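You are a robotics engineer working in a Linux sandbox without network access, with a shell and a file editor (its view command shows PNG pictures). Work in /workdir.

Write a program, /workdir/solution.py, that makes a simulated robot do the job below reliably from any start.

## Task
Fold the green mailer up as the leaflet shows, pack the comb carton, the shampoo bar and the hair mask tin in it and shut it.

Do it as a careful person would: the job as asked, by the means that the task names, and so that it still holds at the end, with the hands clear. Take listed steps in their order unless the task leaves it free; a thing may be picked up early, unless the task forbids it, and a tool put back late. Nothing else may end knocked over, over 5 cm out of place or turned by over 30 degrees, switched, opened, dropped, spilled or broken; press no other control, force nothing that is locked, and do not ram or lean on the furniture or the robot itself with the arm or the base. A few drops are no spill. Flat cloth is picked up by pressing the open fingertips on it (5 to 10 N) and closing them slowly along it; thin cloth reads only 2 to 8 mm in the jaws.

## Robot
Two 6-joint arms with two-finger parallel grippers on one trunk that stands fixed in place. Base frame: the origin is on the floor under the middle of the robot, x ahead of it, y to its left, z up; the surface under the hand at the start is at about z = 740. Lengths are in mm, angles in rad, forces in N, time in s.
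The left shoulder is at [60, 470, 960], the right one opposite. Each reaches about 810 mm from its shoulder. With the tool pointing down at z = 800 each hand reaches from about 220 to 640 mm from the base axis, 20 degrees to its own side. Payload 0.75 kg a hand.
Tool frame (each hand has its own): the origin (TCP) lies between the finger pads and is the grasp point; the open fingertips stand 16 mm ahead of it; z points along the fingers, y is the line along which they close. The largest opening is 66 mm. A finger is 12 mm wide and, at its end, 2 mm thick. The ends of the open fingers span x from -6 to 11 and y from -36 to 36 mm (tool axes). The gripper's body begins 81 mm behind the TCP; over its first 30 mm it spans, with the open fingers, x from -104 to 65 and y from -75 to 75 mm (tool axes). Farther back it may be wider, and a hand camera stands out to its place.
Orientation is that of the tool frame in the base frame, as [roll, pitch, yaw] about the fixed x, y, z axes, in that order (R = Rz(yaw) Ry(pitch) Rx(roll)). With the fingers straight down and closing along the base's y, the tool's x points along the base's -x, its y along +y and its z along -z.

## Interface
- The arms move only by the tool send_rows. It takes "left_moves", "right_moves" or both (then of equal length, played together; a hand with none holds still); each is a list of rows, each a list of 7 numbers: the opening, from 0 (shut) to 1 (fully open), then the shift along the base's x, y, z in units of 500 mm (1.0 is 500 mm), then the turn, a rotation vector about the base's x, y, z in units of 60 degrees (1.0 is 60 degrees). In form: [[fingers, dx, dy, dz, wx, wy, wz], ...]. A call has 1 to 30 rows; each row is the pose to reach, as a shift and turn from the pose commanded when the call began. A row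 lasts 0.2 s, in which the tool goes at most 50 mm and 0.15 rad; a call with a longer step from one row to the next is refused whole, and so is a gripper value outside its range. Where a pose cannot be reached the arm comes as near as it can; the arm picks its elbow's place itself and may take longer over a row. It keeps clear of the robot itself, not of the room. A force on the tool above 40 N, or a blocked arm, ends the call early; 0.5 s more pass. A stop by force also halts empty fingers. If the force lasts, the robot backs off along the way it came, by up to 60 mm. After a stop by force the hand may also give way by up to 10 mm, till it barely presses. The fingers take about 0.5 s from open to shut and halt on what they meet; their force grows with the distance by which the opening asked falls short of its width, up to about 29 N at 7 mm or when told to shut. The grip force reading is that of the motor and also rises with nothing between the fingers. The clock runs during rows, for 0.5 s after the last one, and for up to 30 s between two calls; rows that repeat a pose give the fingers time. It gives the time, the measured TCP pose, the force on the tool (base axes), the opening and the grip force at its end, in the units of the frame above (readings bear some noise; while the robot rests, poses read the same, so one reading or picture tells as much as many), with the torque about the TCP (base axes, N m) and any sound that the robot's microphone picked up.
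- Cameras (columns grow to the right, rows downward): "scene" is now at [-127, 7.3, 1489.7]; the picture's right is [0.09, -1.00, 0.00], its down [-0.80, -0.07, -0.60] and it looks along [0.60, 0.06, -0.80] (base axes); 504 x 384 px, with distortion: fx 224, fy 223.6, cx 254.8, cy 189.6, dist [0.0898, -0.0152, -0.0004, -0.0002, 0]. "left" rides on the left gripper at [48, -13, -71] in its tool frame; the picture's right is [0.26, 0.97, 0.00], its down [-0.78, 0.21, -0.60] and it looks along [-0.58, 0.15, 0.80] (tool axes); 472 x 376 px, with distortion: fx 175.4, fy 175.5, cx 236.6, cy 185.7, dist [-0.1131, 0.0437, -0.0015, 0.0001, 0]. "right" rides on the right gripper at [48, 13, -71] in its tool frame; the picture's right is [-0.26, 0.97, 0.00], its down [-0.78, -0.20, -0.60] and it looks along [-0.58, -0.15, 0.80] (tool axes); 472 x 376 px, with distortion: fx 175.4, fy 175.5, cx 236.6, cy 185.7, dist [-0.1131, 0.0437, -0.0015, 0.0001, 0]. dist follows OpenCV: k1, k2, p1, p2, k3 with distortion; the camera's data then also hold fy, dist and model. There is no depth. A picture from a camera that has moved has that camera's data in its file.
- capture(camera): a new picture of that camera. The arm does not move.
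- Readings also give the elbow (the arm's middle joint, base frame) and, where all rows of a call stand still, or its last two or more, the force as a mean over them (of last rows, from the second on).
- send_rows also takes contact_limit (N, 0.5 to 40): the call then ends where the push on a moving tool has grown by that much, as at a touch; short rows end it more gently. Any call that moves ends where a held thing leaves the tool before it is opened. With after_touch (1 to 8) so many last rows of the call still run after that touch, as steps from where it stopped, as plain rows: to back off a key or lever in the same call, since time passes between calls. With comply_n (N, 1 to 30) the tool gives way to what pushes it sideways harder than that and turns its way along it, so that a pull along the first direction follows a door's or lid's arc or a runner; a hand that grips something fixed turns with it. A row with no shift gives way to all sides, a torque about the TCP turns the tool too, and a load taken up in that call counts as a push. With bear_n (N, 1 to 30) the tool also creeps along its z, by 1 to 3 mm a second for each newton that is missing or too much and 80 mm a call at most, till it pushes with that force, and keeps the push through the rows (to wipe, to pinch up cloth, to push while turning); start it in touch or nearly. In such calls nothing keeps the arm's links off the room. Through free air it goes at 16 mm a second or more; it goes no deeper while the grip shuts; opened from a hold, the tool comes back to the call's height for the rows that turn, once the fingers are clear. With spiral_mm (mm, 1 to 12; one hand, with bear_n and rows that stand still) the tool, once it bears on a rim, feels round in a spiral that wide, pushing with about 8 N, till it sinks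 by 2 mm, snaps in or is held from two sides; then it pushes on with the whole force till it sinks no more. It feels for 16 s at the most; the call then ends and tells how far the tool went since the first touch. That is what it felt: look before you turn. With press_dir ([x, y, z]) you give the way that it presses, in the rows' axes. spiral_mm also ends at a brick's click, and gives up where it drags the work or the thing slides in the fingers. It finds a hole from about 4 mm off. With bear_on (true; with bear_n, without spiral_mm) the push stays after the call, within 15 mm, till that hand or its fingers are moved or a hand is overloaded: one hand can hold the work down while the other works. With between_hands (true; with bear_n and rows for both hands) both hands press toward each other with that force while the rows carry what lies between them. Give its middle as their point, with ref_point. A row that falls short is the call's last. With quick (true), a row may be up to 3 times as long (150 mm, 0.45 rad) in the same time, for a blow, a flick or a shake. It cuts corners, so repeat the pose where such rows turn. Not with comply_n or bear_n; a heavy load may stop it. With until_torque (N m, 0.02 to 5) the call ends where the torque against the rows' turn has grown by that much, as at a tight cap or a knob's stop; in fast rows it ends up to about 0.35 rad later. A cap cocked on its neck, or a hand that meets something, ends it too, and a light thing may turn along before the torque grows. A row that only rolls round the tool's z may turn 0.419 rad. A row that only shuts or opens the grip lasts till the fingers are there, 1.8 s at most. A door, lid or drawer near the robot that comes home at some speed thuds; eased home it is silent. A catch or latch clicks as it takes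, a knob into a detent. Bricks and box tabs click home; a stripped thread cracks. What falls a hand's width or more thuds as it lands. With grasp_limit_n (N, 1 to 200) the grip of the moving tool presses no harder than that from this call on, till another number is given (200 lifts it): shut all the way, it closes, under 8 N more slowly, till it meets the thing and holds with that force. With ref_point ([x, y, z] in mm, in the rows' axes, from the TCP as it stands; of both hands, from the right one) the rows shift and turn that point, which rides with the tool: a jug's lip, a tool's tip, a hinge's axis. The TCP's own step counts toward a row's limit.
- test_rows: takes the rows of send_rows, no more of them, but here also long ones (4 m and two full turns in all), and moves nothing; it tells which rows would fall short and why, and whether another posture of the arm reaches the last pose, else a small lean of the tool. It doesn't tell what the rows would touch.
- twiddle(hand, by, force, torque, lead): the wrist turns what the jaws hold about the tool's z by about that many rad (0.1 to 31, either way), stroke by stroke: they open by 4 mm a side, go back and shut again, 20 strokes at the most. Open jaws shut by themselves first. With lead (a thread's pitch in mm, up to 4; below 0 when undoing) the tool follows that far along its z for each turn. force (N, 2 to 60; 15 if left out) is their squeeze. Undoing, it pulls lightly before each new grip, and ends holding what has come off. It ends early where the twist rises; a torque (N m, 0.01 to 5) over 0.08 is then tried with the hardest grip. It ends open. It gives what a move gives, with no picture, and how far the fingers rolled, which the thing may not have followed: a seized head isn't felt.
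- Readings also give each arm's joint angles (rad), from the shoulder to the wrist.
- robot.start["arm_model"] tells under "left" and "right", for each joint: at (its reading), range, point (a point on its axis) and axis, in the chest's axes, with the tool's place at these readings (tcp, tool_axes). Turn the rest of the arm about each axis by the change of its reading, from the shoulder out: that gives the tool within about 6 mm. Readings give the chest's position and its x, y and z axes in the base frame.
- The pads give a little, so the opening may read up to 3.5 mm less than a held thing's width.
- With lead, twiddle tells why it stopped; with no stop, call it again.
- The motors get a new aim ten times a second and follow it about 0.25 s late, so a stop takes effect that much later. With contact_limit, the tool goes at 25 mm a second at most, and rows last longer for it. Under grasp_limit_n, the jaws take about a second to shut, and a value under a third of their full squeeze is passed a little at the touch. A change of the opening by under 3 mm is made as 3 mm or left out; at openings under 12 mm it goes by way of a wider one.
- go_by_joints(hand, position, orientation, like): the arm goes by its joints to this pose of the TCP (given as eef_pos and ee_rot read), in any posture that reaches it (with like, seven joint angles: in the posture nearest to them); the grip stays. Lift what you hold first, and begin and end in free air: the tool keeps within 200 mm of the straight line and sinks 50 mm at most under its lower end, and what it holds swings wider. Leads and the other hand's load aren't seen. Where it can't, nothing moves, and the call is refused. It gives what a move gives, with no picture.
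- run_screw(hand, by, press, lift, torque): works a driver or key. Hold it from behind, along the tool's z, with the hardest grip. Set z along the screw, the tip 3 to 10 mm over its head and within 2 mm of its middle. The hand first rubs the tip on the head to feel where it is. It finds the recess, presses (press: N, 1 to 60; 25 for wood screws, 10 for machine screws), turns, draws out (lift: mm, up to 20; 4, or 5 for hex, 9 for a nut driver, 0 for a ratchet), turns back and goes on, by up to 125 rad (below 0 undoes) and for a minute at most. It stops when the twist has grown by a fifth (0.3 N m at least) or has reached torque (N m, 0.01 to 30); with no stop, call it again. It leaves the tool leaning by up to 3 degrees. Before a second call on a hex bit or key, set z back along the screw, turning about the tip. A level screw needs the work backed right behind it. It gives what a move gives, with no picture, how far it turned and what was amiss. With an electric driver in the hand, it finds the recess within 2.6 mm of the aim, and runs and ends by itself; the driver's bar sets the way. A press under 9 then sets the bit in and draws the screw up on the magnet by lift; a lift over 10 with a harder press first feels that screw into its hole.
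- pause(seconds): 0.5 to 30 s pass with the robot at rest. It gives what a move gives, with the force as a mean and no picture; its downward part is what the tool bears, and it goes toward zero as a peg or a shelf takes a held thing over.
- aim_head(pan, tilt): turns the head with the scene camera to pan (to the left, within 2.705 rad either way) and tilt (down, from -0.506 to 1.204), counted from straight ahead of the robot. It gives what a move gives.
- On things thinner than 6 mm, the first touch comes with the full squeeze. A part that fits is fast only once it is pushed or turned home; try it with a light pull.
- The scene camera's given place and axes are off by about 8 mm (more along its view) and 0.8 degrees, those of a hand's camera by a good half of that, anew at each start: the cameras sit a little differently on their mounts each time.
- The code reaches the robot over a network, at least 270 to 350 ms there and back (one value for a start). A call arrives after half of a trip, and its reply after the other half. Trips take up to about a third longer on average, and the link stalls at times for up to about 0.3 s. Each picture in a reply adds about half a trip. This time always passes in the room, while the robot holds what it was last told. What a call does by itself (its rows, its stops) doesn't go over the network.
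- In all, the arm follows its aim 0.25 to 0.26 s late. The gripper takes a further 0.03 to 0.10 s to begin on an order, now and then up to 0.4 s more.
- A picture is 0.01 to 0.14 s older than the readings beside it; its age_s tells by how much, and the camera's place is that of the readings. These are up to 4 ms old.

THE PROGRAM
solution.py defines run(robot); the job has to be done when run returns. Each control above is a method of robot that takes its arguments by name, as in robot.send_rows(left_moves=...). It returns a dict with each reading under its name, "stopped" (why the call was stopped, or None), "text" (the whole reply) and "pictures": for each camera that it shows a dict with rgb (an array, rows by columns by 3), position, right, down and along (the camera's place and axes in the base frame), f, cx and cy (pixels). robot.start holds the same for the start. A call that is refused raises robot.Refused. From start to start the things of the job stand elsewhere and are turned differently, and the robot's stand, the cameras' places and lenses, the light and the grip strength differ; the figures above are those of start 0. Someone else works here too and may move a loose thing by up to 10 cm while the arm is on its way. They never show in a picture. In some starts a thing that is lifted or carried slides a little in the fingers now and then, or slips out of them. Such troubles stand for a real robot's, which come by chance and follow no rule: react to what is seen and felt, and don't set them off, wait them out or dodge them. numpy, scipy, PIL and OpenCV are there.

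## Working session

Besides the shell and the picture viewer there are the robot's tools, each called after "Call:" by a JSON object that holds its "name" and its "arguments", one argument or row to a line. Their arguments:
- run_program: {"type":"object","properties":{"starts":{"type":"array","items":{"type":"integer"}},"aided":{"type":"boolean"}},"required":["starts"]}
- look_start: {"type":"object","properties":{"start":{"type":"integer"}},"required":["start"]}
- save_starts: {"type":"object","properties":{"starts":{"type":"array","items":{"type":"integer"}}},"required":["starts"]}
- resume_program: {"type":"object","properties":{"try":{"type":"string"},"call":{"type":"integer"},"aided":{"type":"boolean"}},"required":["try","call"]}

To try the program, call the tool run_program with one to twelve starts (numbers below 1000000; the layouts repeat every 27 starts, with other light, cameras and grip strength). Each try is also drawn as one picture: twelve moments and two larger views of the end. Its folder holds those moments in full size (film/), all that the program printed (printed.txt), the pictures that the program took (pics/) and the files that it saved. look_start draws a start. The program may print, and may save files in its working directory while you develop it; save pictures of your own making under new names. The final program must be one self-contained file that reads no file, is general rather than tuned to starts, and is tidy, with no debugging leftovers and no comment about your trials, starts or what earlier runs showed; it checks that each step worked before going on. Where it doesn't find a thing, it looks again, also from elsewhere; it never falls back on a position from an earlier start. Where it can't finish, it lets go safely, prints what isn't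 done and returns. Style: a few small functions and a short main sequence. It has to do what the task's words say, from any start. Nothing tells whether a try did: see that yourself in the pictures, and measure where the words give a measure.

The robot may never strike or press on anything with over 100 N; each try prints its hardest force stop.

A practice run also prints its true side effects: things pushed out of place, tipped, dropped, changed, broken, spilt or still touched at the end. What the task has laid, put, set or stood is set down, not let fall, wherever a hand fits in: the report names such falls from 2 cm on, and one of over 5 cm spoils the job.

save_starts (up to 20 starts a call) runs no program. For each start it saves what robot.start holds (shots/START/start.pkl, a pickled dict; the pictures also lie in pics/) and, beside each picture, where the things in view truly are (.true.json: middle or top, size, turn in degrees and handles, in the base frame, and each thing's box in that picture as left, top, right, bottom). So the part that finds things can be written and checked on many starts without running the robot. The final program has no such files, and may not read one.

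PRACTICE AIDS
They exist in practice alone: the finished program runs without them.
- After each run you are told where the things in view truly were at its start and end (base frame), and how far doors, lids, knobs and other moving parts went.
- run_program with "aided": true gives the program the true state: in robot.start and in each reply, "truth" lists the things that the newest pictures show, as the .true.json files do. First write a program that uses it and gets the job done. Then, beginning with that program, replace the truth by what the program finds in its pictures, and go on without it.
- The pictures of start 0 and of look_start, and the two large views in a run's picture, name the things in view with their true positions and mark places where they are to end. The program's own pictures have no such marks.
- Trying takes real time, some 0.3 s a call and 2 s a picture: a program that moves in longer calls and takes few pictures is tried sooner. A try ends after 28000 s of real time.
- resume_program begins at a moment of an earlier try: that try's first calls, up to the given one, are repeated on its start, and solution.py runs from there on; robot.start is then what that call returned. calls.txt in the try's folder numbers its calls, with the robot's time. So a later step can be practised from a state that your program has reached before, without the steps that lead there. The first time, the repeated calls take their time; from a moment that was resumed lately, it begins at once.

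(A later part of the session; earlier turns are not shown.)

```bash
cd /workdir; cp -r src src_v5; wc -l src/* dev.py; cat build.sh; cat e40.py; ls
```

```text
  162 src/a_geom.py
  200 src/b_arm.py
   39 src/c_model.py
  124 src/c_see.py
  121 src/c_track.py
   55 src/c_wares.py
  121 src/d_cal.py
  112 src/e_job.py
  139 src/f_walls.py
  179 src/g_sides.py
  250 src/h_pack.py
  120 src/i_lid.py
   36 src/j_main.py
  101 dev.py
 1759 total
#!/bin/bash
cat src/*.py dev.py "$@" > solution.py
cat src/*.py dev.py > lib.py
def main(rig,j=None):
    j=j or newjob(rig)
    for name,step in STEPS[globals().get('FROM',0):]: step(j)
def run(robot): dev(robot,main)
an.py
an4.py
an5.py
best.py
build.sh
cal.pkl
cal1.py
cal2.pkl
cal2.py
calls.py
cam.py
chk.py
dev.py
dev0.py
dry.py
e1.py
e10.py
e11.py
e12.py
e13.py
e14.py
e15.py
e16.py
e17.py
e18.py
e19.py
e2.py
e20.py
e21.py
e22.py
e23.py
e24.py
e25.py
e26.py
e27.py
e28.py
e29.py
e3.py
e30.py
e31.py
e32.py
e33.py
e34.py
e35.py
e36.py
e37.py
e38.py
e39.py
e4.py
e40.py
e41.py
e42.py
e43.py
e44.py
e45.py
e46.py
e47.py
e48.py
e49.py
e5.py
e50.py
e51.py
e52.py
e6.py
e7.py
e8.py
e9.py
go.sh
hand.py
jt.py
kin.py
last.sh
lay.py
lay2.py
lf.py
lg.py
lib.py
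lo.sh
m1.py
m2.py
m3.py
mont.py
pics
pv.sh
res.py
runs
scan.py
shots
solution.py
src
src_v1
src_v2
src_v3
src_v4
src_v5
start0
sub.py
sweep.py
t.py
t2.py
t3.py
t4.py
tpl.pkl
tpl0.py
v
vis.py
xlib.py
xlib0.py
```

```bash
cd /workdir; cat src/a_geom* src/b_arm*
```

```text
"""Folds the green mailer, packs the three goods in it and shuts it. Lengths are in mm, angles in degrees."""
import re
from contextlib import suppress

import cv2
import numpy as np
from scipy.ndimage import map_coordinates
from scipy.spatial.transform import Rotation

# ---------------------------------------------------------------- geometry

X, Y, Z = np.eye(3)
LEFT, RIGHT = HANDS = ("left", "right")
SIDE = {LEFT: 1, RIGHT: -1}
TABLE, FAR_EDGE = 740.0, 645.0
DOWN = np.diag([-1.0, 1.0, -1.0])


class Failed(Exception):
    """A step did not work and cannot be made good."""


class Stopped(Failed):
    """The robot ended a move early."""


def require(condition, trouble):
    if not condition:
        raise Failed(trouble)


def unit(v):
    v = np.asarray(v, float)
    return v / np.linalg.norm(v)


def turn(vector):
    return cv2.Rodrigues(np.asarray(vector, float))[0]


def rot(axis, degrees):
    return turn(unit(axis) * np.radians(degrees))


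def turn_vector(R):
    return Rotation.from_matrix(R).as_rotvec()


def frame(z, x):
    z = unit(z)
    x = unit(np.asarray(x, float) - np.dot(x, z) * z)
    return np.column_stack([x, np.cross(z, x), z])


def pose(p=(0, 0, 0), R=np.eye(3)):
    T = np.eye(4)
    T[:3, :3], T[:3, 3] = R, p
    return T


def small(v):
    """The pose of a shift (mm) and a turn vector (degrees)."""
    return pose(v[:3], turn(np.radians(v[3:])))


def flat(x, y, yaw):
    return pose([x, y, TABLE], rot(Z, yaw))


def inv(T):
    return pose(-T[:3, :3].T @ T[:3, 3], T[:3, :3].T)


def apply(T, points):
    return np.asarray(points, float) @ T[:3, :3].T + T[:3, 3]


def diff(A, B):
    """Shift (mm) and turn (degrees) from A to B, in their common axes."""
    return np.r_[B[:3, 3] - A[:3, 3], np.degrees(turn_vector(B[:3, :3] @ A[:3, :3].T))]


def local(A, B):
    return diff(np.eye(4), inv(A) @ B)


def slid(T, x, y, yaw):
    return T @ small([x, y, 0, 0, 0, yaw])


def raised(T, height):
    return pose([0, 0, height]) @ T


def apart(A, B):
    """How far two poses are apart, in mm; a degree counts as one."""
    return np.linalg.norm(diff(A, B))


def mix(a, b, u):
    return a + (b - a) * u


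def between(A, B, u):
    d = diff(A, B) * u
    return pose(A[:3, 3] + d[:3], turn(np.radians(d[3:])) @ A[:3, :3])


def sin(degrees):
    return np.sin(np.radians(degrees))


def cos(degrees):
    return np.cos(np.radians(degrees))


def descend(residuals, x, rounds):
    """Gauss-Newton; after the first rounds, residuals far over 3 count less."""
    for i in range(rounds):
        r = residuals(x)
        J = np.column_stack([(residuals(x + e) - r) / 1e-3 for e in np.eye(len(x)) * 1e-3])
        w = 1 / np.hypot(1, r / 3) if i > 1 else np.ones(len(r))
        x = x - np.linalg.solve(J.T @ (J * w[:, None]), J.T @ (w * r))
    return x


# -------------------------------------------------------------- kinematics

LIMITS = np.array([[-3.054, 3.054], [-1.815, 1.222], [0.035, 3.107],
                   [-3.054, 3.054], [-1.833, 2.199], [-3.054, 3.054]])
LINKS = np.array([[0, 0, 0], [59.6, 0, 300], [0, 0, 200], [0, 0, 100], [0, 0, 104.7], [0, 0, 95]])


def shoulder(hand):
    return np.array([60.0, 470.0 * SIDE[hand], 960.0])


def forward(hand, q):
    roll, p, R = -SIDE[hand] * Z, shoulder(hand), np.eye(3)
    for axis, angle, link in zip((roll, Y, Y, roll, Y, roll), q, LINKS):
        R = R @ turn(axis * angle)
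        p = p + R @ link
    return pose(p, R)


def inverse(hand, T):
    """Joint angles for a tool pose; beyond its reach the arm is stretched out."""
    w = T[:3, 3] - 199.7 * T[:3, 2] - shoulder(hand)
    a, b, bend = np.hypot(59.6, 300), 300.0, np.arctan2(59.6, 300)
    d = min(np.linalg.norm(w), a + b - 1e-6)
    pan = np.arctan2(w[1], w[0])
    lift = np.arctan2(np.hypot(*w[:2]), w[2]) - np.arccos((a * a + d * d - b * b) / (2 * a * d)) - bend
    elbow = np.pi - np.arccos((a * a + b * b - d * d) / (2 * a * b)) + bend
    M = (turn(Z * pan) @ turn(Y * (lift + elbow))).T @ T[:3, :3]
    s = -SIDE[hand]
    return np.array([s * pan, lift, elbow, s * np.arctan2(M[1, 2], M[0, 2]),
                     np.arccos(np.clip(M[2, 2], -1, 1)), s * np.arctan2(M[2, 1], -M[2, 0])])


def margin(q):
    """How far (rad) a posture is from the joints' ends, a straight elbow and a straight wrist."""
    return min((q - LIMITS[:, 0]).min(), (LIMITS[:, 1] - q).min(), q[2] - 0.3, q[4] - 0.1)


# ------------------------------------------------------------------ motion

CAMERA = {h: pose([48, -13 * s, -71], frame([-0.576, 0.153 * s, 0.803], [0.256 * s, 0.967, 0]))
          for h, s in SIDE.items()}
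ERROR_SPREAD = np.array([1, 1, 1, 4, 2, 3] + [6] * 3 + [0.5] * 3 + [3] * 3 + [0.3] * 3, float)
OPEN = 66.0
STIFFNESS = np.degrees([4500, 4500, 4500, 2000, 2000, 2000])
TIP = np.array([2.5, 0, 16])
WORK = pose([330, 0, TABLE])


def true_tool(hand, q, errors):
    """Where the tool truly is at read joint angles, given the joint and stand errors."""
    return WORK @ small(errors[6:12]) @ inv(WORK) @ forward(hand, q + np.radians(errors[:6]))


def true_camera(hand, q, errors):
    return true_tool(hand, q, errors) @ CAMERA[hand] @ small(errors[12:])


def sag_and_friction(q):
    """By how much (rad) each joint hangs behind its command, and how wide its dead band is."""
    elbow = 306 * np.sin(q[1] + 0.196)
    load = 0.0078 * elbow + 0.0123 * (elbow + 300 * np.sin(q[1] + q[2]))
    return (np.radians([0, 0.19 * load, 0.27, 0, 0, 0]),
            np.radians([0.15, 0.35 + 0.11 * load, 0.42, 0.15, 0.22, 0.22]))


class Arm:
    """One arm: its calibration, where it is meant to be, and what it was last told."""

    def __init__(self, name, reading):
        self.name = name
        self.errors = np.zeros(18)
        self.read(reading)
        self.aim = self.q.copy()
        self.sent = forward(name, self.q)
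        self.trim = np.zeros(6)
        self.opening = OPEN
        self.push = np.zeros(3)

    def read(self, reading):
        axes = Rotation.from_euler("xyz", reading[self.name + "_ee_rot"]).as_matrix()
        self.q = inverse(self.name, pose(reading[self.name + "_eef_pos"], axes))
        self.gap = reading[self.name + "_finger_gap"]
        self.grip = reading[self.name + "_finger_force"]

    def joints(self, T):
        """The joint readings at which the tool truly stands at T."""
        stand = WORK @ small(self.errors[6:12]) @ inv(WORK)
        return inverse(self.name, inv(stand) @ T) - np.radians(self.errors[:6])

    @property
    def goal(self):
        return true_tool(self.name, self.aim, self.errors)

    def give(self, q, push):
        """By how much the joints have to be led for the fingertips to push with a force."""
        if not push.any():
            return np.zeros(6)
        tips = np.array([apply(forward(self.name, q + e), TIP) for e in np.eye(7, 6) * 1e-4])
        return (tips[:6] - tips[6]) / 1e-4 @ push / STIFFNESS

    def commands(self, start, rows):
        """Poses to command for queued rows: each joint is led by its sag, its friction and the push."""
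        at, lead, poses = start, np.zeros(6), []
        for q, _, push in rows:
            sag, friction = sag_and_friction(q)
            q = q + self.give(q, push)
            moving = abs(q - at) > 0.0012
            lead, at = np.where(moving, np.sign(q - at), lead), np.where(moving, q, at)
            poses.append(forward(self.name, q - sag + self.trim + lead * friction))
        return poses


class Rig:
    """Both arms. Moves are queued as true tool poses and sent together."""

    def __init__(self, robot):
        self.robot = robot
        self.arms = {h: Arm(h, robot.start) for h in HANDS}
        self.queue, self.origin, self.reply = [], None, robot.start
        self.heard = ""
        self.gains = {camera: white_balance(picture) for camera, picture in robot.start["pictures"].items()}

    def __getitem__(self, hand):
        return self.arms[hand]

    def take(self, reply):
        self.reply = reply
        self.heard += "".join(line for line in reply["text"].splitlines() if line.startswith("heard"))
        for arm in self.arms.values():
            arm.read(reply)

    def place(self, hand, T):
        """Commands a pose outright; rows can only shift what was commanded before. Tells whether it got there."""
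        self.take(self.robot.go_by_joints(hand=hand, position=T[:3, 3].tolist(), like=self.reply[hand + "_joint angles"],
                                          orientation=Rotation.from_matrix(T[:3, :3]).as_euler("xyz").tolist()))
        self[hand].sent = T
        return not self.reply["stopped"]

    def command(self, poses):
        """Commands both hands anew, as is needed after any stop."""
        require(any(all(self.place(hand, poses[hand]) for hand in HANDS) for _ in range(4)), "an arm is blocked")

    def go(self, paths, speed=120, opening=None, push=None, rest=0):
        """Queues a move. A path is a pose, reached straight, or a function of 0..1 that gives poses."""
        if not self.queue:
            self.origin = {h: self[h].aim + self[h].give(self[h].aim, self[h].push) for h in HANDS}
        tracks, cost = {}, np.zeros(24)
        for hand, path in paths.items():
            if not callable(path):
                path = lambda u, A=self[hand].goal, B=path: between(A, B, u)
            poses = [self[hand].goal] + [path(u) for u in np.arange(1, 25) / 24]
            track = np.array([self[hand].aim] + [self[hand].joints(T) for T in poses[1:]])
            if min(map(margin, track[1:])) < 0.02 or abs(np.diff(track, axis=0)).max() > 1:
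                raise Failed(f"the {hand} hand cannot reach {poses[-1][:3, 3].round()}")
            steps = np.array([diff(A, B) for A, B in zip(poses, poses[1:])])
            cost = np.max([cost, np.linalg.norm(steps[:, :3], axis=1) / (0.2 * speed),
                           np.linalg.norm(steps[:, 3:], axis=1) / min(5.0, 0.08 * speed),
                           abs(np.diff(track, axis=0)).max(1) / 0.2], axis=0)
            tracks[hand] = track
        for hand, width in (opening or {}).items():
            self[hand].opening = width
        for hand, force in (push or {}).items():
            self[hand].push = np.array(force, float)
        time = np.r_[0, np.cumsum(cost + 1e-6)]
        for t in np.linspace(0, time[-1], int(time[-1]) + 2)[1:].tolist() + [time[-1]] * rest:
            for hand, track in tracks.items():
                self[hand].aim = np.array([np.interp(t, time, joint) for joint in track.T])
            self.queue.append({h: (self[h].aim, self[h].opening, self[h].push) for h in HANDS})

    def run(self, **options):
        """Sends what is queued."""
        queue, self.queue = self.queue, []
        if not queue:
            return
        poses = {h: self[h].commands(self.origin[h], [row[h] for row in queue]) for h in HANDS}
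        rows = [{h: (row[h][1], poses[h][i]) for h in HANDS} for i, row in enumerate(queue)]
        while rows:
            rows = self.divided(rows)
            rows = rows[self.send(rows[:30], options):]

    def divided(self, rows):
        """The rows, with more of them between those that lie too far apart."""
        result = [{h: (0, self[h].sent) for h in HANDS}]
        for row in rows:
            last = result[-1]
            steps = np.array([diff(last[h][1], row[h][1]) for h in HANDS]).reshape(2, 2, 3)
            parts = int((np.linalg.norm(steps, axis=2) / [48, 8]).max()) + 1
            result += [{h: (row[h][0], between(last[h][1], row[h][1], (k + 1) / parts)) for h in HANDS}
                       for k in range(parts)]
        return result[1:]

    def send(self, rows, options):
        """Sends rows and tells how many of them were done."""
        moves = {h + "_moves": [[row[h][0] / OPEN, *diff(self[h].sent, row[h][1]) / [500, 500, 500, 60, 60, 60]]
                                for row in rows] for h in HANDS}
        self.take(self.robot.send_rows(**moves, **options))
        stop, text = self.reply["stopped"] or "", self.reply["text"]
        if "left the tool" in stop:
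            done = max(1, int(re.search(r"row (\d+)", stop)[1]) - 1)
            self.command({h: rows[done - 1][h][1] for h in HANDS})
            return done
        for hand in HANDS:
            self[hand].sent = rows[-1][hand][1]
        short = [float(mm) for mm in re.findall(r"short by ([\d.]+) mm", text)]
        if stop or short:
            self.command({h: forward(h, self[h].q - sag_and_friction(self[h].q)[0]) for h in HANDS})
        if stop or max(short, default=0) > 18:
            for arm in (self[h] for h in HANDS if f"{h} hand" in text):
                arm.aim, arm.push = arm.q.copy(), np.zeros(3)
            raise Stopped(stop or "a pose was out of reach")
        return len(rows)

    def squeeze(self, hand, force):
        """Shuts one hand's jaws with no more than a force; that limit stays till another is given."""
        self.run()
        self[hand].opening = 0
        self.take(self.robot.send_rows(**{hand + "_moves": [[0] * 7] * 7}, grasp_limit_n=force))

    def forget(self):
        """Drops what is queued, and leads both hands on from where they are."""
        self.queue = []
        for arm in self.arms.values():
            arm.aim, arm.push = arm.q.copy(), np.zeros(3)
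            arm.opening = 0 if arm.grip > 3 else arm.gap

    def settle(self, hand):
        """Lets a free hand come to rest, so that its next move is led from where it truly is."""
        self.go({}, rest=1)
        self.run()
        self[hand].aim = self[hand].q.copy()

    def look(self, camera):
        self.run()
        picture = self.robot.capture(camera=camera)["pictures"][camera]
        return {**picture, "rgb": picture["rgb"] * self.gains[camera]}
```

```bash
cd /workdir; ./build.sh e40.py; cat src/c_* src/d_cal*
```

```text
# ------------------------------------------------------------ mailer model
# The mailer's own frame: origin under the middle of its floor, x to its right, y to its lid.

def mirrored(half):
    return half + [(-x, y) for x, y in half[::-1]]


def panel_table():
    """name: (parent, point of the crease, direction in which the panel lies from it, outline)."""
    table = {
        "floor": (None, (0, 0), (0, 1), mirrored([(93, -59), (93, 59)])),
        "front": ("floor", (0, -59), (0, -1), mirrored([(10, -130), (90, -130), (90, -59)])),
        "back": ("floor", (0, 59), (0, 1), mirrored([(90, 59), (90, 130)])),
        "lid": ("back", (0, 130), (0, 1), mirrored([(82, 130), (82, 245)])),
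        "tuck": ("lid", (0, 245), (0, 1), mirrored([(76, 245), (76, 290), (73.6, 299), (67, 305.6), (58, 308)]))}
    ear = [(90, 62.5), (143, 62.5), (143, 111), (118, 126.5), (90, 128)]
    for side, s in (("right", 1), ("left", -1)):
        for name, parent, outline in (
                ("front ear", "front", [(x, -y) for x, y in ear[::-1]]), ("back ear", "back", ear),
                ("outer", "floor", [(93, -60.5), (164, -60.5), (164, 60.5), (93, 60.5)]),
                ("top", side + " outer", [(164, -57), (171, -57), (171, 57), (164, 57)]),
                ("inner", side + " top", [(171, -55), (241, -55), (241, 55), (171, 55)]),
                ("wing", "lid", [(82, 133), (96, 136), (108, 142), (125, 157), (143, 180), (143, 215), (82, 237)])):
            table[f"{side} {name}"] = (parent, (s * outline[0][0], 0), (s, 0), [(s * x, y) for x, y in outline[::s]])
    return table


PANELS = panel_table()


def panel_poses(angles):
    """For each panel, the move from its place in the flat blank to its place at these crease angles."""
    poses = {None: np.eye(4)}
    for name, (parent, point, way, _) in PANELS.items():
        crease = pose([*point, 1.5])
        poses[name] = poses[parent] @ crease @ pose(R=rot([way[1], -way[0], 0], angles.get(name, 0))) @ inv(crease)
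    return poses


# ------------------------------------------------------------------ vision

CARD, WALL = 3.0, 9.0
WOOD = np.array([0.25, 0.33, 4.8])
HALF_OUTLINE = [
    [(10, -130), (90, -130)], [(92, -128), (118, -126.5), (143, -111), (143, -62.5)],
    [(145, -60.5), (164, -60.5)], [(172, -55), (241, -55), (241, -46)], [(241, -17), (241, 17)],
    [(241, 46), (241, 55), (172, 55)], [(164, 60.5), (145, 60.5)],
    [(143, 62.5), (143, 111), (118, 126.5), (98, 128)],
    [(96, 136), (108, 142), (125, 157), (143, 180), (143, 215), (83, 237)],
    [(76, 247), (76, 290), (73.6, 299), (67, 305.6), (58, 308), (0, 308)]]


def outline_points(step=3.0):
    """Points on the flat blank's rim, and the rim's outward normals there."""
    points, normals = [], []
    for line in HALF_OUTLINE:
        for a, b in zip(np.array(line[:-1], float), np.array(line[1:], float)):
            n, d = max(int(np.linalg.norm(b - a) / step), 1), unit(b - a)
            for x, y in a + (np.arange(n)[:, None] + 0.5) / n * (b - a):
                points += [[x, y, CARD], [-x, y, CARD]]
                normals += [[d[1], -d[0], 0], [-d[1], -d[0], 0]]
    return np.array(points), np.array(normals)


RIM, RIM_OUT = outline_points()


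def camera_pose(picture):
    return pose(picture["position"], frame(picture["along"], picture["right"]))


def project(picture, camera, points):
    """Pixels of points, for a camera whose pose is given in the points' frame."""
    p = apply(inv(camera), points)
    depth = np.maximum(p[..., 2], 1e-3)
    x, y = np.clip(p[..., 0] / depth, -9, 9), np.clip(p[..., 1] / depth, -9, 9)
    k1, k2, p1, p2, _ = picture.get("dist", np.zeros(5))
    r = x * x + y * y
    k = 1 + k1 * np.minimum(r, 4) + k2 * np.minimum(r, 4) ** 2
    u = x * k + 2 * p1 * x * y + p2 * (r + 2 * x * x)
    v = y * k + p1 * (r + 2 * y * y) + 2 * p2 * x * y
    return np.stack([u * picture["f"] + picture["cx"], v * picture.get("fy", picture["f"]) + picture["cy"]], -1)


def sample(image, pixels, outside=0.0):
    return map_coordinates(image, [pixels[..., 1], pixels[..., 0]], order=1, cval=outside)


def colours(picture):
    """Redness, yellowness and lightness."""
    r, g, b = np.log(cv2.GaussianBlur(picture["rgb"].astype(np.float32), (0, 0), 0.7) + 8).transpose(2, 0, 1)
    return np.stack([r - g, g - b, g], -1)


def wood_colour(colour):
    wood = colour[((colour > [0.07, 0.2, 4.3]) & (colour < [0.55, 0.6, 9])).all(-1)]
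    return np.median(wood, axis=0) if len(wood) > 300 else WOOD


def white_balance(picture):
    """The gains that take a camera's colour cast off the table's wood."""
    red, yellow, _ = wood_colour(colours(picture)) - WOOD
    return np.exp(1.07 * np.array([-red, 0, yellow]))


def greenness(picture):
    """Above 0.1 on the mailer, under -0.06 on the wood, near 0 on the robot."""
    rgb = cv2.GaussianBlur(picture["rgb"].astype(np.float32), (0, 0), 0.6)
    return (rgb[..., 1] - rgb[..., 0]) / (rgb[..., 1] + rgb[..., 0] + 25)


def rim_score(picture, cameras, inset):
    """For each camera pose (mailer's frame), how much of the rim has green inside and wood outside."""
    signed = cv2.GaussianBlur(np.clip((greenness(picture) - 0.02) * 10, -1, 1), (0, 0), 1.5)
    pairs = RIM[::3] + np.array([-inset, inset])[:, None, None] * RIM_OUT[::3]
    values = sample(signed, np.array([project(picture, C, pairs) for C in cameras]))
    return (np.maximum(values[:, 0], 0) * np.maximum(-values[:, 1], 0)).sum(1)


def grid(*axes):
    return np.stack(np.meshgrid(*axes), -1).reshape(-1, len(axes))


def find_rim(picture, camera, green, reach):
    """The rim points that show near their projections: (points, pixels, normals in the picture)."""
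    pixels = project(picture, camera, RIM)
    along = project(picture, camera, RIM + np.cross(RIM_OUT, Z)) - pixels
    normals = along[:, ::-1] * [1, -1] / (np.linalg.norm(along, axis=1, keepdims=True) + 1e-9)
    normals *= np.sign(np.sum(normals * (project(picture, camera, RIM + RIM_OUT) - pixels), 1, keepdims=True))
    s = np.arange(-reach - 2, reach + 2.01, 0.5)
    g = sample(green, pixels[:, None] + s[:, None] * normals[:, None], np.nan)
    drop = np.nan_to_num(np.where((g[:, :-8] > 0.1) & (g[:, 8:] < -0.05), g[:, 3:-5] - g[:, 5:-3], 0))
    weight = drop * (abs(np.arange(drop.shape[1]) - drop.argmax(1)[:, None]) <= 2)
    found = drop.max(1) > 0.03
    shift = (weight * s[4:-4]).sum(1)[found] / weight.sum(1)[found]
    return RIM[found], pixels[found] + shift[:, None] * normals[found], normals[found]


def fit_blank(picture, camera, reaches=(10, 7, 5, 3, 3)):
    """The camera's pose in the flat blank's frame, a whitening matrix of its error, and the points that fit."""
    green = greenness(picture)
    for reach in reaches:
        points, pixels, normals = find_rim(picture, camera, green, reach)
        off = lambda C: np.sum((project(picture, C, points) - pixels) * normals, 1)
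        for _ in range(3):
            r = off(camera)
            J = np.column_stack([(off(camera @ small(e)) - r) / 0.01 for e in np.eye(6) * 0.01])
            w = 1 / (1 + (5 * r / reach) ** 2)
            H = J.T @ (J * w[:, None]) + np.eye(6) * 0.01
            camera = camera @ small(-np.linalg.solve(H, J.T @ (w * r)))
    spread = np.linalg.inv(H) * 1.2 + np.diag([0.5, 0.5, 0.5, 0.1, 0.1, 0.1]) ** 2
    return camera, np.linalg.cholesky(np.linalg.inv(spread)).T, int((abs(r) < 0.8).sum())


def blank_from_hand(picture, camera, doubt):
    """Fits the blank from a camera pose (blank's frame) whose axes may be off by doubt degrees."""
    for span, count, inset in ((doubt, int(doubt) + 2, 9), (1.5, 4, 6)):
        steps = np.linspace(-span, span, count)
        tried = [camera @ small(np.r_[0, 0, 0, t]) for t in grid(steps, steps, steps)]
        camera = tried[rim_score(picture, tried, inset).argmax()]
    return fit_blank(picture, camera)


# ------------------------------------------- the partly folded mailer's pose

def rays_of(picture, pixels):
    """Unit rays, in the camera's axes, through pixels."""
    if not len(pixels):
        return np.zeros((0, 3))
    K = np.array([[picture["f"], 0, picture["cx"]], [0, picture.get("fy", picture["f"]), picture["cy"]], [0, 0, 1]])
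    flat_rays = cv2.undistortPointsIter(np.array(pixels, float).reshape(-1, 1, 2), K, np.array(picture["dist"], float),
                                        None, None, (cv2.TERM_CRITERIA_COUNT, 20, 0))[:, 0]
    rays = np.c_[flat_rays, np.ones(len(flat_rays))]
    return rays / np.linalg.norm(rays, axis=1, keepdims=True)


def green_border(picture, most=500):
    """The pixels at which the mailer's green meets the table's wood, and the way out of the green there."""
    green = greenness(picture)
    mask = np.uint8(green > 0.03)
    rows, columns = np.nonzero(mask - cv2.erode(mask, cv2.getStructuringElement(cv2.MORPH_CROSS, (3, 3))))
    slope = np.stack(np.gradient(cv2.GaussianBlur(green, (0, 0), 1.3))[::-1], -1)[rows, columns]
    out = -slope / (np.linalg.norm(slope, axis=1, keepdims=True) + 1e-9)
    pixels = np.c_[columns, rows]
    line = lambda steps: pixels[:, None] + np.array(steps)[:, None] * out[:, None]
    g = sample(green, line([-2, 3, 5, 7]), np.nan)
    d = sample(picture["rgb"] @ np.array([-1.0, 1, 0]), line(np.arange(-2, 3.1, 0.5)))
    inside = np.clip((d - d[:, -1:]) / np.maximum(d[:, :1] - d[:, -1:], 1), 0, 1).sum(1) * 0.5 - 2.25
    good = np.flatnonzero((g[:, 0] > 0.1) & (g[:, 1:].max(1) < -0.05))
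    good = good[::len(good) // most + 1]
    return pixels[good] + inside[good, None] * out[good], out[good]


SLOTS = [[(x - 2.4, y - 13), (x + 2.4, y - 13), (x + 2.4, y + 13), (x - 2.4, y + 13)]
         for x in (-85.9, 85.9) for y in (-31.5, 31.5)]
CORNERS = np.array([[[*outline[min(i, len(outline) - 1)], 0, 1] for i in range(10)]
                    for outline in SLOTS + [panel[3] for panel in PANELS.values()]], float)


def beyond(poses, eye, rays):
    """By what angle each ray from eye passes outside each panel; below 0 it meets the panel."""
    poses = poses[[0] * len(SLOTS) + list(range(len(poses)))]
    facing = np.sign(np.einsum("pi,pi->p", eye - poses[:, :3, 3], poses[:, :3, 2]) - CARD / 2)
    corners = CORNERS + np.where(facing > 0, CARD, 0)[:, None, None] * np.array([0, 0, 1, 0])
    corners = np.einsum("pij,pkj->pki", poses[:, :3], corners) - eye
    normals = np.cross(corners, np.roll(corners, -1, 1)) * facing[:, None, None]
    size = np.linalg.norm(normals, axis=2, keepdims=True)
    slots, panels = np.split((normals / (size + 1e-9) @ rays.T - (size < 1e-6)).max(1), [len(SLOTS)])
    panels[0] = np.maximum(panels[0], -slots.min(0))
    return panels


class View:
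    """A picture with the true pose of its camera."""

    def __init__(self, picture, camera):
        self.picture, self.camera = picture, camera
        border, out = green_border(picture)
        self.rays = rays_of(picture, border)
        self.out = rays_of(picture, border + out) - self.rays
        self.pixel = np.linalg.norm(self.out, axis=1)

    def misses(self, poses, shift=np.zeros(6), step=0.0):
        """By how many pixels the border, moved out by step, lies outside the panels."""
        camera = self.camera @ small(shift)
        rays = self.rays + np.reshape(step, (-1, 1)) * self.out
        return beyond(poses, camera[:3, 3], rays @ camera[:3, :3].T).min(0) / self.pixel


def placed(box, angles):
    poses = panel_poses(angles)
    return box @ np.array([poses[name] for name in PANELS])


def fit_mailer(views, box, angles, doubts):
    """The pose and the crease angles that fit the views, and the share of the border that fits."""
    names = list(doubts)
    scale = np.array([10, 10, 4] + [doubts[name] for name in names])
    n, wobble = len(scale), np.array([0.7] * 3 + [0.2] * 3)

    def state(x):
        dx, dy, yaw, *folds = x[:n] * scale
        return (slid(box, dx, dy, yaw),
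                {**angles, **{name: angles.get(name, 0) + fold for name, fold in zip(names, folds)}})

    x = np.zeros(n + 6 * len(views))
    for width in (16, 16, 12, 8, 8, 5, 3, 2, 1.5, 1.5):
        models = [placed(*state(x + e)) for e in np.eye(n + 1, len(x), -1) * 0.01]
        H, slope, fitting = np.eye(len(x)), x.copy(), []
        for i, view in enumerate(views):
            own = slice(n + 6 * i, n + 6 * i + 6)
            r = view.misses(models[0], x[own] * wobble)
            J = np.zeros((len(r), len(x)))
            J[:, :n] = np.transpose([view.misses(model, x[own] * wobble) - r for model in models[1:]]) / 0.01
            J[:, own] = np.transpose([view.misses(models[0], (x[own] + e) * wobble) - r for e in np.eye(6) * 0.1]) / 0.1
            open_beyond = view.misses(models[0], x[own] * wobble, 4 - np.minimum(r, 0)) > np.maximum(r, 0) + 1
            w = open_beyond / (1 + (r / width) ** 2) ** 2 / (2 + width) ** 2 * (abs(J).max(1, initial=0) < 150)
            H += J.T @ (J * w[:, None])
            slope += J.T @ (w * r)
            fitting += list(open_beyond & (abs(r) < 2))
        x -= np.linalg.solve(H, slope)
    return *state(x), np.mean(fitting or 0)


def inner_points(angles):
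    """Points spread over all panels, in the mailer's frame."""
    cells, poses = grid(np.arange(-234, 240, 18.0), np.arange(-127, 308, 18.0)), panel_poses(angles)
    inside = lambda outline: [cv2.pointPolygonTest(np.float32(outline), tuple(c), False) > 0 for c in cells]
    return np.vstack([apply(poses[name], np.c_[cells, 0 * cells[:, 0]][inside(panel[3])]) for name, panel in PANELS.items()])


def search_mailer(picture, camera, angles, guess, span, turning):
    """The pose within span (mm) and turning (degrees) of a guess at which the mailer covers most green; or None."""
    green, points = greenness(picture), inner_points(angles)
    signed = cv2.GaussianBlur(np.float32(green > 0.08) - np.float32(green < -0.06), (0, 0), 2)
    best = guess
    for step, reach, turns in ((20, span, turning), (6, 24, 10), (2, 6, 3)):
        shifts = np.arange(-reach, reach + 1, step)
        tried = [slid(best, *move) for move in grid(shifts, shifts, np.arange(-turns, turns + 0.1, step / 2.5))]
        scores = sample(signed, project(picture, camera, np.array([apply(T, points) for T in tried]))).mean(1)
        best = tried[scores.argmax()]
    return best if scores.max() > 0.4 else None


# --------------------------------------------------------------- the goods
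# A good's own frame: origin under its middle, x along its length.

COMB, SHAMPOO, TIN = "comb carton", "shampoo bar", "hair mask tin"
GOODS = {COMB: (110, 42, 16), SHAMPOO: (72, 48, 20), TIN: (56, 56, 18)}
# The least and most redness, yellowness and lightness, beside the table's wood.
COLOURS = {COMB: ([-0.2, 0.33, -1.5], [0.25, 9, 9]), SHAMPOO: ([0.17, -9, -2], [9, -0.17, 9]),
           TIN: ([-0.35, -0.5, -0.02], [-0.1, -0.13, 9]), "wood": ([-0.09, -0.14, -0.7], [0.15, 0.15, 0.4]),
           "glare": ([-0.35, -0.5, 0.3], [9, 9, 9])}


def colour_mask(picture, name):
    colour = colours(picture)
    colour -= wood_colour(colour)
    return np.float32(((colour > COLOURS[name][0]) & (colour < COLOURS[name][1])).all(-1))


def rim_of(name):
    """Points round a good's foot, and the outward normals there."""
    length, width, _ = GOODS[name]
    if name == TIN:
        normals = np.array([rot(Z, angle) @ X for angle in range(0, 360, 10)])
        return normals * (width / 2 - 1), normals
    sides = [(s * n * a / 2 + t * np.cross(Z, n) * b / 2, s * n) for n, a, b in ((X, length, width), (Y, width, length))
             for s in (-1, 1) for t in np.linspace(-0.75, 0.75, 9)]
    return np.array(sides).transpose(1, 0, 2)


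def find_good(name, picture, camera, middle=(430, -200), span=(300, 600), foot=TABLE):
    """The pose of a good that stands at the height foot, within span of middle; or None."""
    mask, (points, normals), height = colour_mask(picture, name), rim_of(name), GOODS[name][2]
    cells = grid(*(np.arange(m - s, m + s, 6.0) for m, s in zip(middle, span)), [foot + height])
    cells = cells[sample(cv2.blur(mask, (5, 5)), project(picture, camera, cells)) > 0.2]
    if not len(cells):
        return None
    if name != TIN:
        mask = np.maximum(mask, 0.85 * colour_mask(picture, "glare"))
    mask = cv2.GaussianBlur(mask, (0, 0), 1)

    def scores(tried, inset):
        axes = Rotation.from_rotvec(np.radians(tried[:, 2:]) * Z).as_matrix().transpose(0, 2, 1)
        rim, out = points @ axes + np.c_[tried[:, :2], 0 * tried[:, 2] + foot][:, None], normals @ axes
        rim[..., 2] += height * ((np.sum(out * (camera[:3, 3] - rim), -1) < 0) | (name == TIN))
        inside, outside = (sample(mask, project(picture, camera, rim + d * out), d > 0) for d in (-inset, inset))
        return np.mean(inside * (1 - outside), axis=1)

    turning = name != TIN
    tried = np.array([[x, y, yaw] for x, y, _ in cells for yaw in range(0, 1 + 170 * turning, 15)])
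    best = tried[scores(tried, 7).argmax()]
    for step, inset in ((2, 4), (0.7, 2), (0.3, 1.5)):
        tried = best + step * grid(range(-3, 4), range(-3, 4), np.arange(-3 * turning, 3 * turning + 1) * 1.5)
        best = tried[scores(tried, inset).argmax()]
    return pose([*best[:2], foot], rot(Z, best[2])) if scores(best[None], 6)[0] > 0.6 else None


# ------------------------------------------------------------- calibration

# Views of the blank: point looked at (mailer's frame), distance, lean outwards, lean aside, roll.
VIEWS = [(0, 40, 300, 5, 0, 0), (0, 0, 210, 25, 30, 30), (0, 60, 200, 25, 25, 100), (0, 100, 230, 25, -5, 150),
         (0, 40, 190, 30, -30, 70), (0, 20, 200, 10, -25, -30), (0, 60, 220, 10, 0, -110)]
HULL = np.array([[0, y, 16] for y in (-36, 36)] + [[-104, y, z] for y in (-25, 25) for z in (-81, -140)]
                + [[x, y, z] for x in (-35, 35) for y in (-75, 75) for z in (-81, -125)] + [[65, 0, -70]])


def leaning(hand, point, out, aside=0, roll=0):
    """Tool axes that lean away from the shoulder by out degrees, as seen from there towards point."""
    x, y = (point - shoulder(hand))[:2]
    return turn(Z * np.arctan2(y, x)) @ rot(Y, -out) @ rot(X, aside) @ DOWN @ rot(Z, roll)


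def parked(hand):
    point = np.array([340.0, 340.0 * SIDE[hand], 980.0])
    return pose(point, leaning(hand, point, 10))


def view_pose(arm, target, distance, out, aside, roll, floor=TABLE + 50):
    """A pose from which the hand's camera has target in the half of its picture that the fingers leave free."""
    for more in range(0, 60, 5):
        R = leaning(arm.name, target, out + more, aside, roll)
        camera = pose(R=R) @ CAMERA[arm.name]
        T = pose(target - apply(camera, distance * unit([0, -0.4, 1])), R)
        hull = apply(T, HULL)
        T[2, 3] += max(0, floor - hull[:, 2].min(), 880 - hull[hull[:, 0] < 215, 2].min(initial=880))
        if margin(arm.joints(T)) > 0.12 and hull[:, 0].max() < 630:
            return T
    return None


def by_joints(arm, T):
    """A path to T that is straight in the joints, but does not dip."""
    a, b, errors, height = arm.aim.copy(), arm.joints(T), arm.errors.copy(), arm.goal[2, 3]

    def way(u):
        tool = true_tool(arm.name, a + u * (b - a), errors)
        tool[2, 3] = max(tool[2, 3], mix(height, T[2, 3], u))
        return tool
    return way


def joints_of(hand, picture):
    return inverse(hand, camera_pose(picture) @ inv(CAMERA[hand]))


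class Survey:
    """Finds the arms' errors and the flat blank's pose from the hand cameras' views of the blank."""

    def __init__(self, rig, guess):
        self.rig, self.guess, self.shift, self.views = rig, guess, np.zeros(3), []
        for hand in HANDS:
            rig[hand].errors = np.zeros(18)

    @property
    def blank(self):
        return slid(self.guess, *self.shift)

    def add(self, hand, picture):
        q = joints_of(hand, picture)
        known = sum(view[0] == hand for view in self.views)
        expected = inv(self.blank) @ true_camera(hand, q, self.rig[hand].errors)
        camera, weights, count = blank_from_hand(picture, expected, (9, 7, 5, 3)[min(known, 3)])
        if count < 130:
            return False
        self.views.append((hand, q, camera, weights))
        self.solve()
        return True

    def solve(self):
        def residuals(x):
            errors, blank = dict(zip(HANDS, x[:36].reshape(2, 18) * ERROR_SPREAD)), slid(self.guess, *x[36:])
            return np.concatenate([x[:36], x[36:] / [12, 12, 1]]
                                  + [W @ local(blank @ C, true_camera(h, q, errors[h])) for h, q, C, W in self.views])

        x = descend(residuals, np.concatenate([self.rig[h].errors / ERROR_SPREAD for h in HANDS] + [self.shift]), 4)
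        for hand, errors in zip(HANDS, x[:36].reshape(2, 18)):
            self.rig[hand].errors = errors * ERROR_SPREAD
        self.shift = x[36:]

    def look_round(self, hand):
        """Tells whether enough of the views showed the blank."""
        arm, s, good = self.rig[hand], SIDE[hand], 0
        for x, y, distance, out, aside, roll in VIEWS:
            T = view_pose(arm, apply(self.blank, [x, y, 0]), distance, out, aside * s, roll * s)
            if T is not None:
                self.rig.go({hand: by_joints(arm, T)}, speed=200, rest=1)
                good += self.add(hand, self.rig.look(hand))
        self.rig.go({hand: by_joints(arm, parked(hand))}, speed=200)
        return good >= 4


def blank_in_scene(rig):
    """The flat blank's pose as the head's camera has it; the head turns if it has to."""
    for pan in (None, -0.5, 0.2):
        if pan is not None:
            rig.robot.aim_head(pan=pan, tilt=0.9)
        picture = rig.look("scene")
        blank = search_mailer(picture, camera_pose(picture), {}, flat(340, -130, -90), 220, 64)
        if blank is not None:
            return blank
    raise Failed("the flat mailer was not found")


def calibrate(rig):
    """Calibrates the arms. Gives the blank's pose and the correction for the head's camera."""
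    rig.command({hand: parked(hand) for hand in HANDS})
    rig.forget()
    rig.robot.aim_head(pan=-0.22, tilt=0.9)
    after = blank_in_scene(rig)
    for _ in range(3):
        survey = Survey(rig, after)
        seen = survey.look_round(RIGHT) and survey.look_round(LEFT)
        after = blank_in_scene(rig)
        if seen and apart(after, survey.guess) < 7:
            return survey.blank, survey.blank @ inv(after)
    raise Failed("the hands' cameras could not be calibrated on the flat mailer")
```

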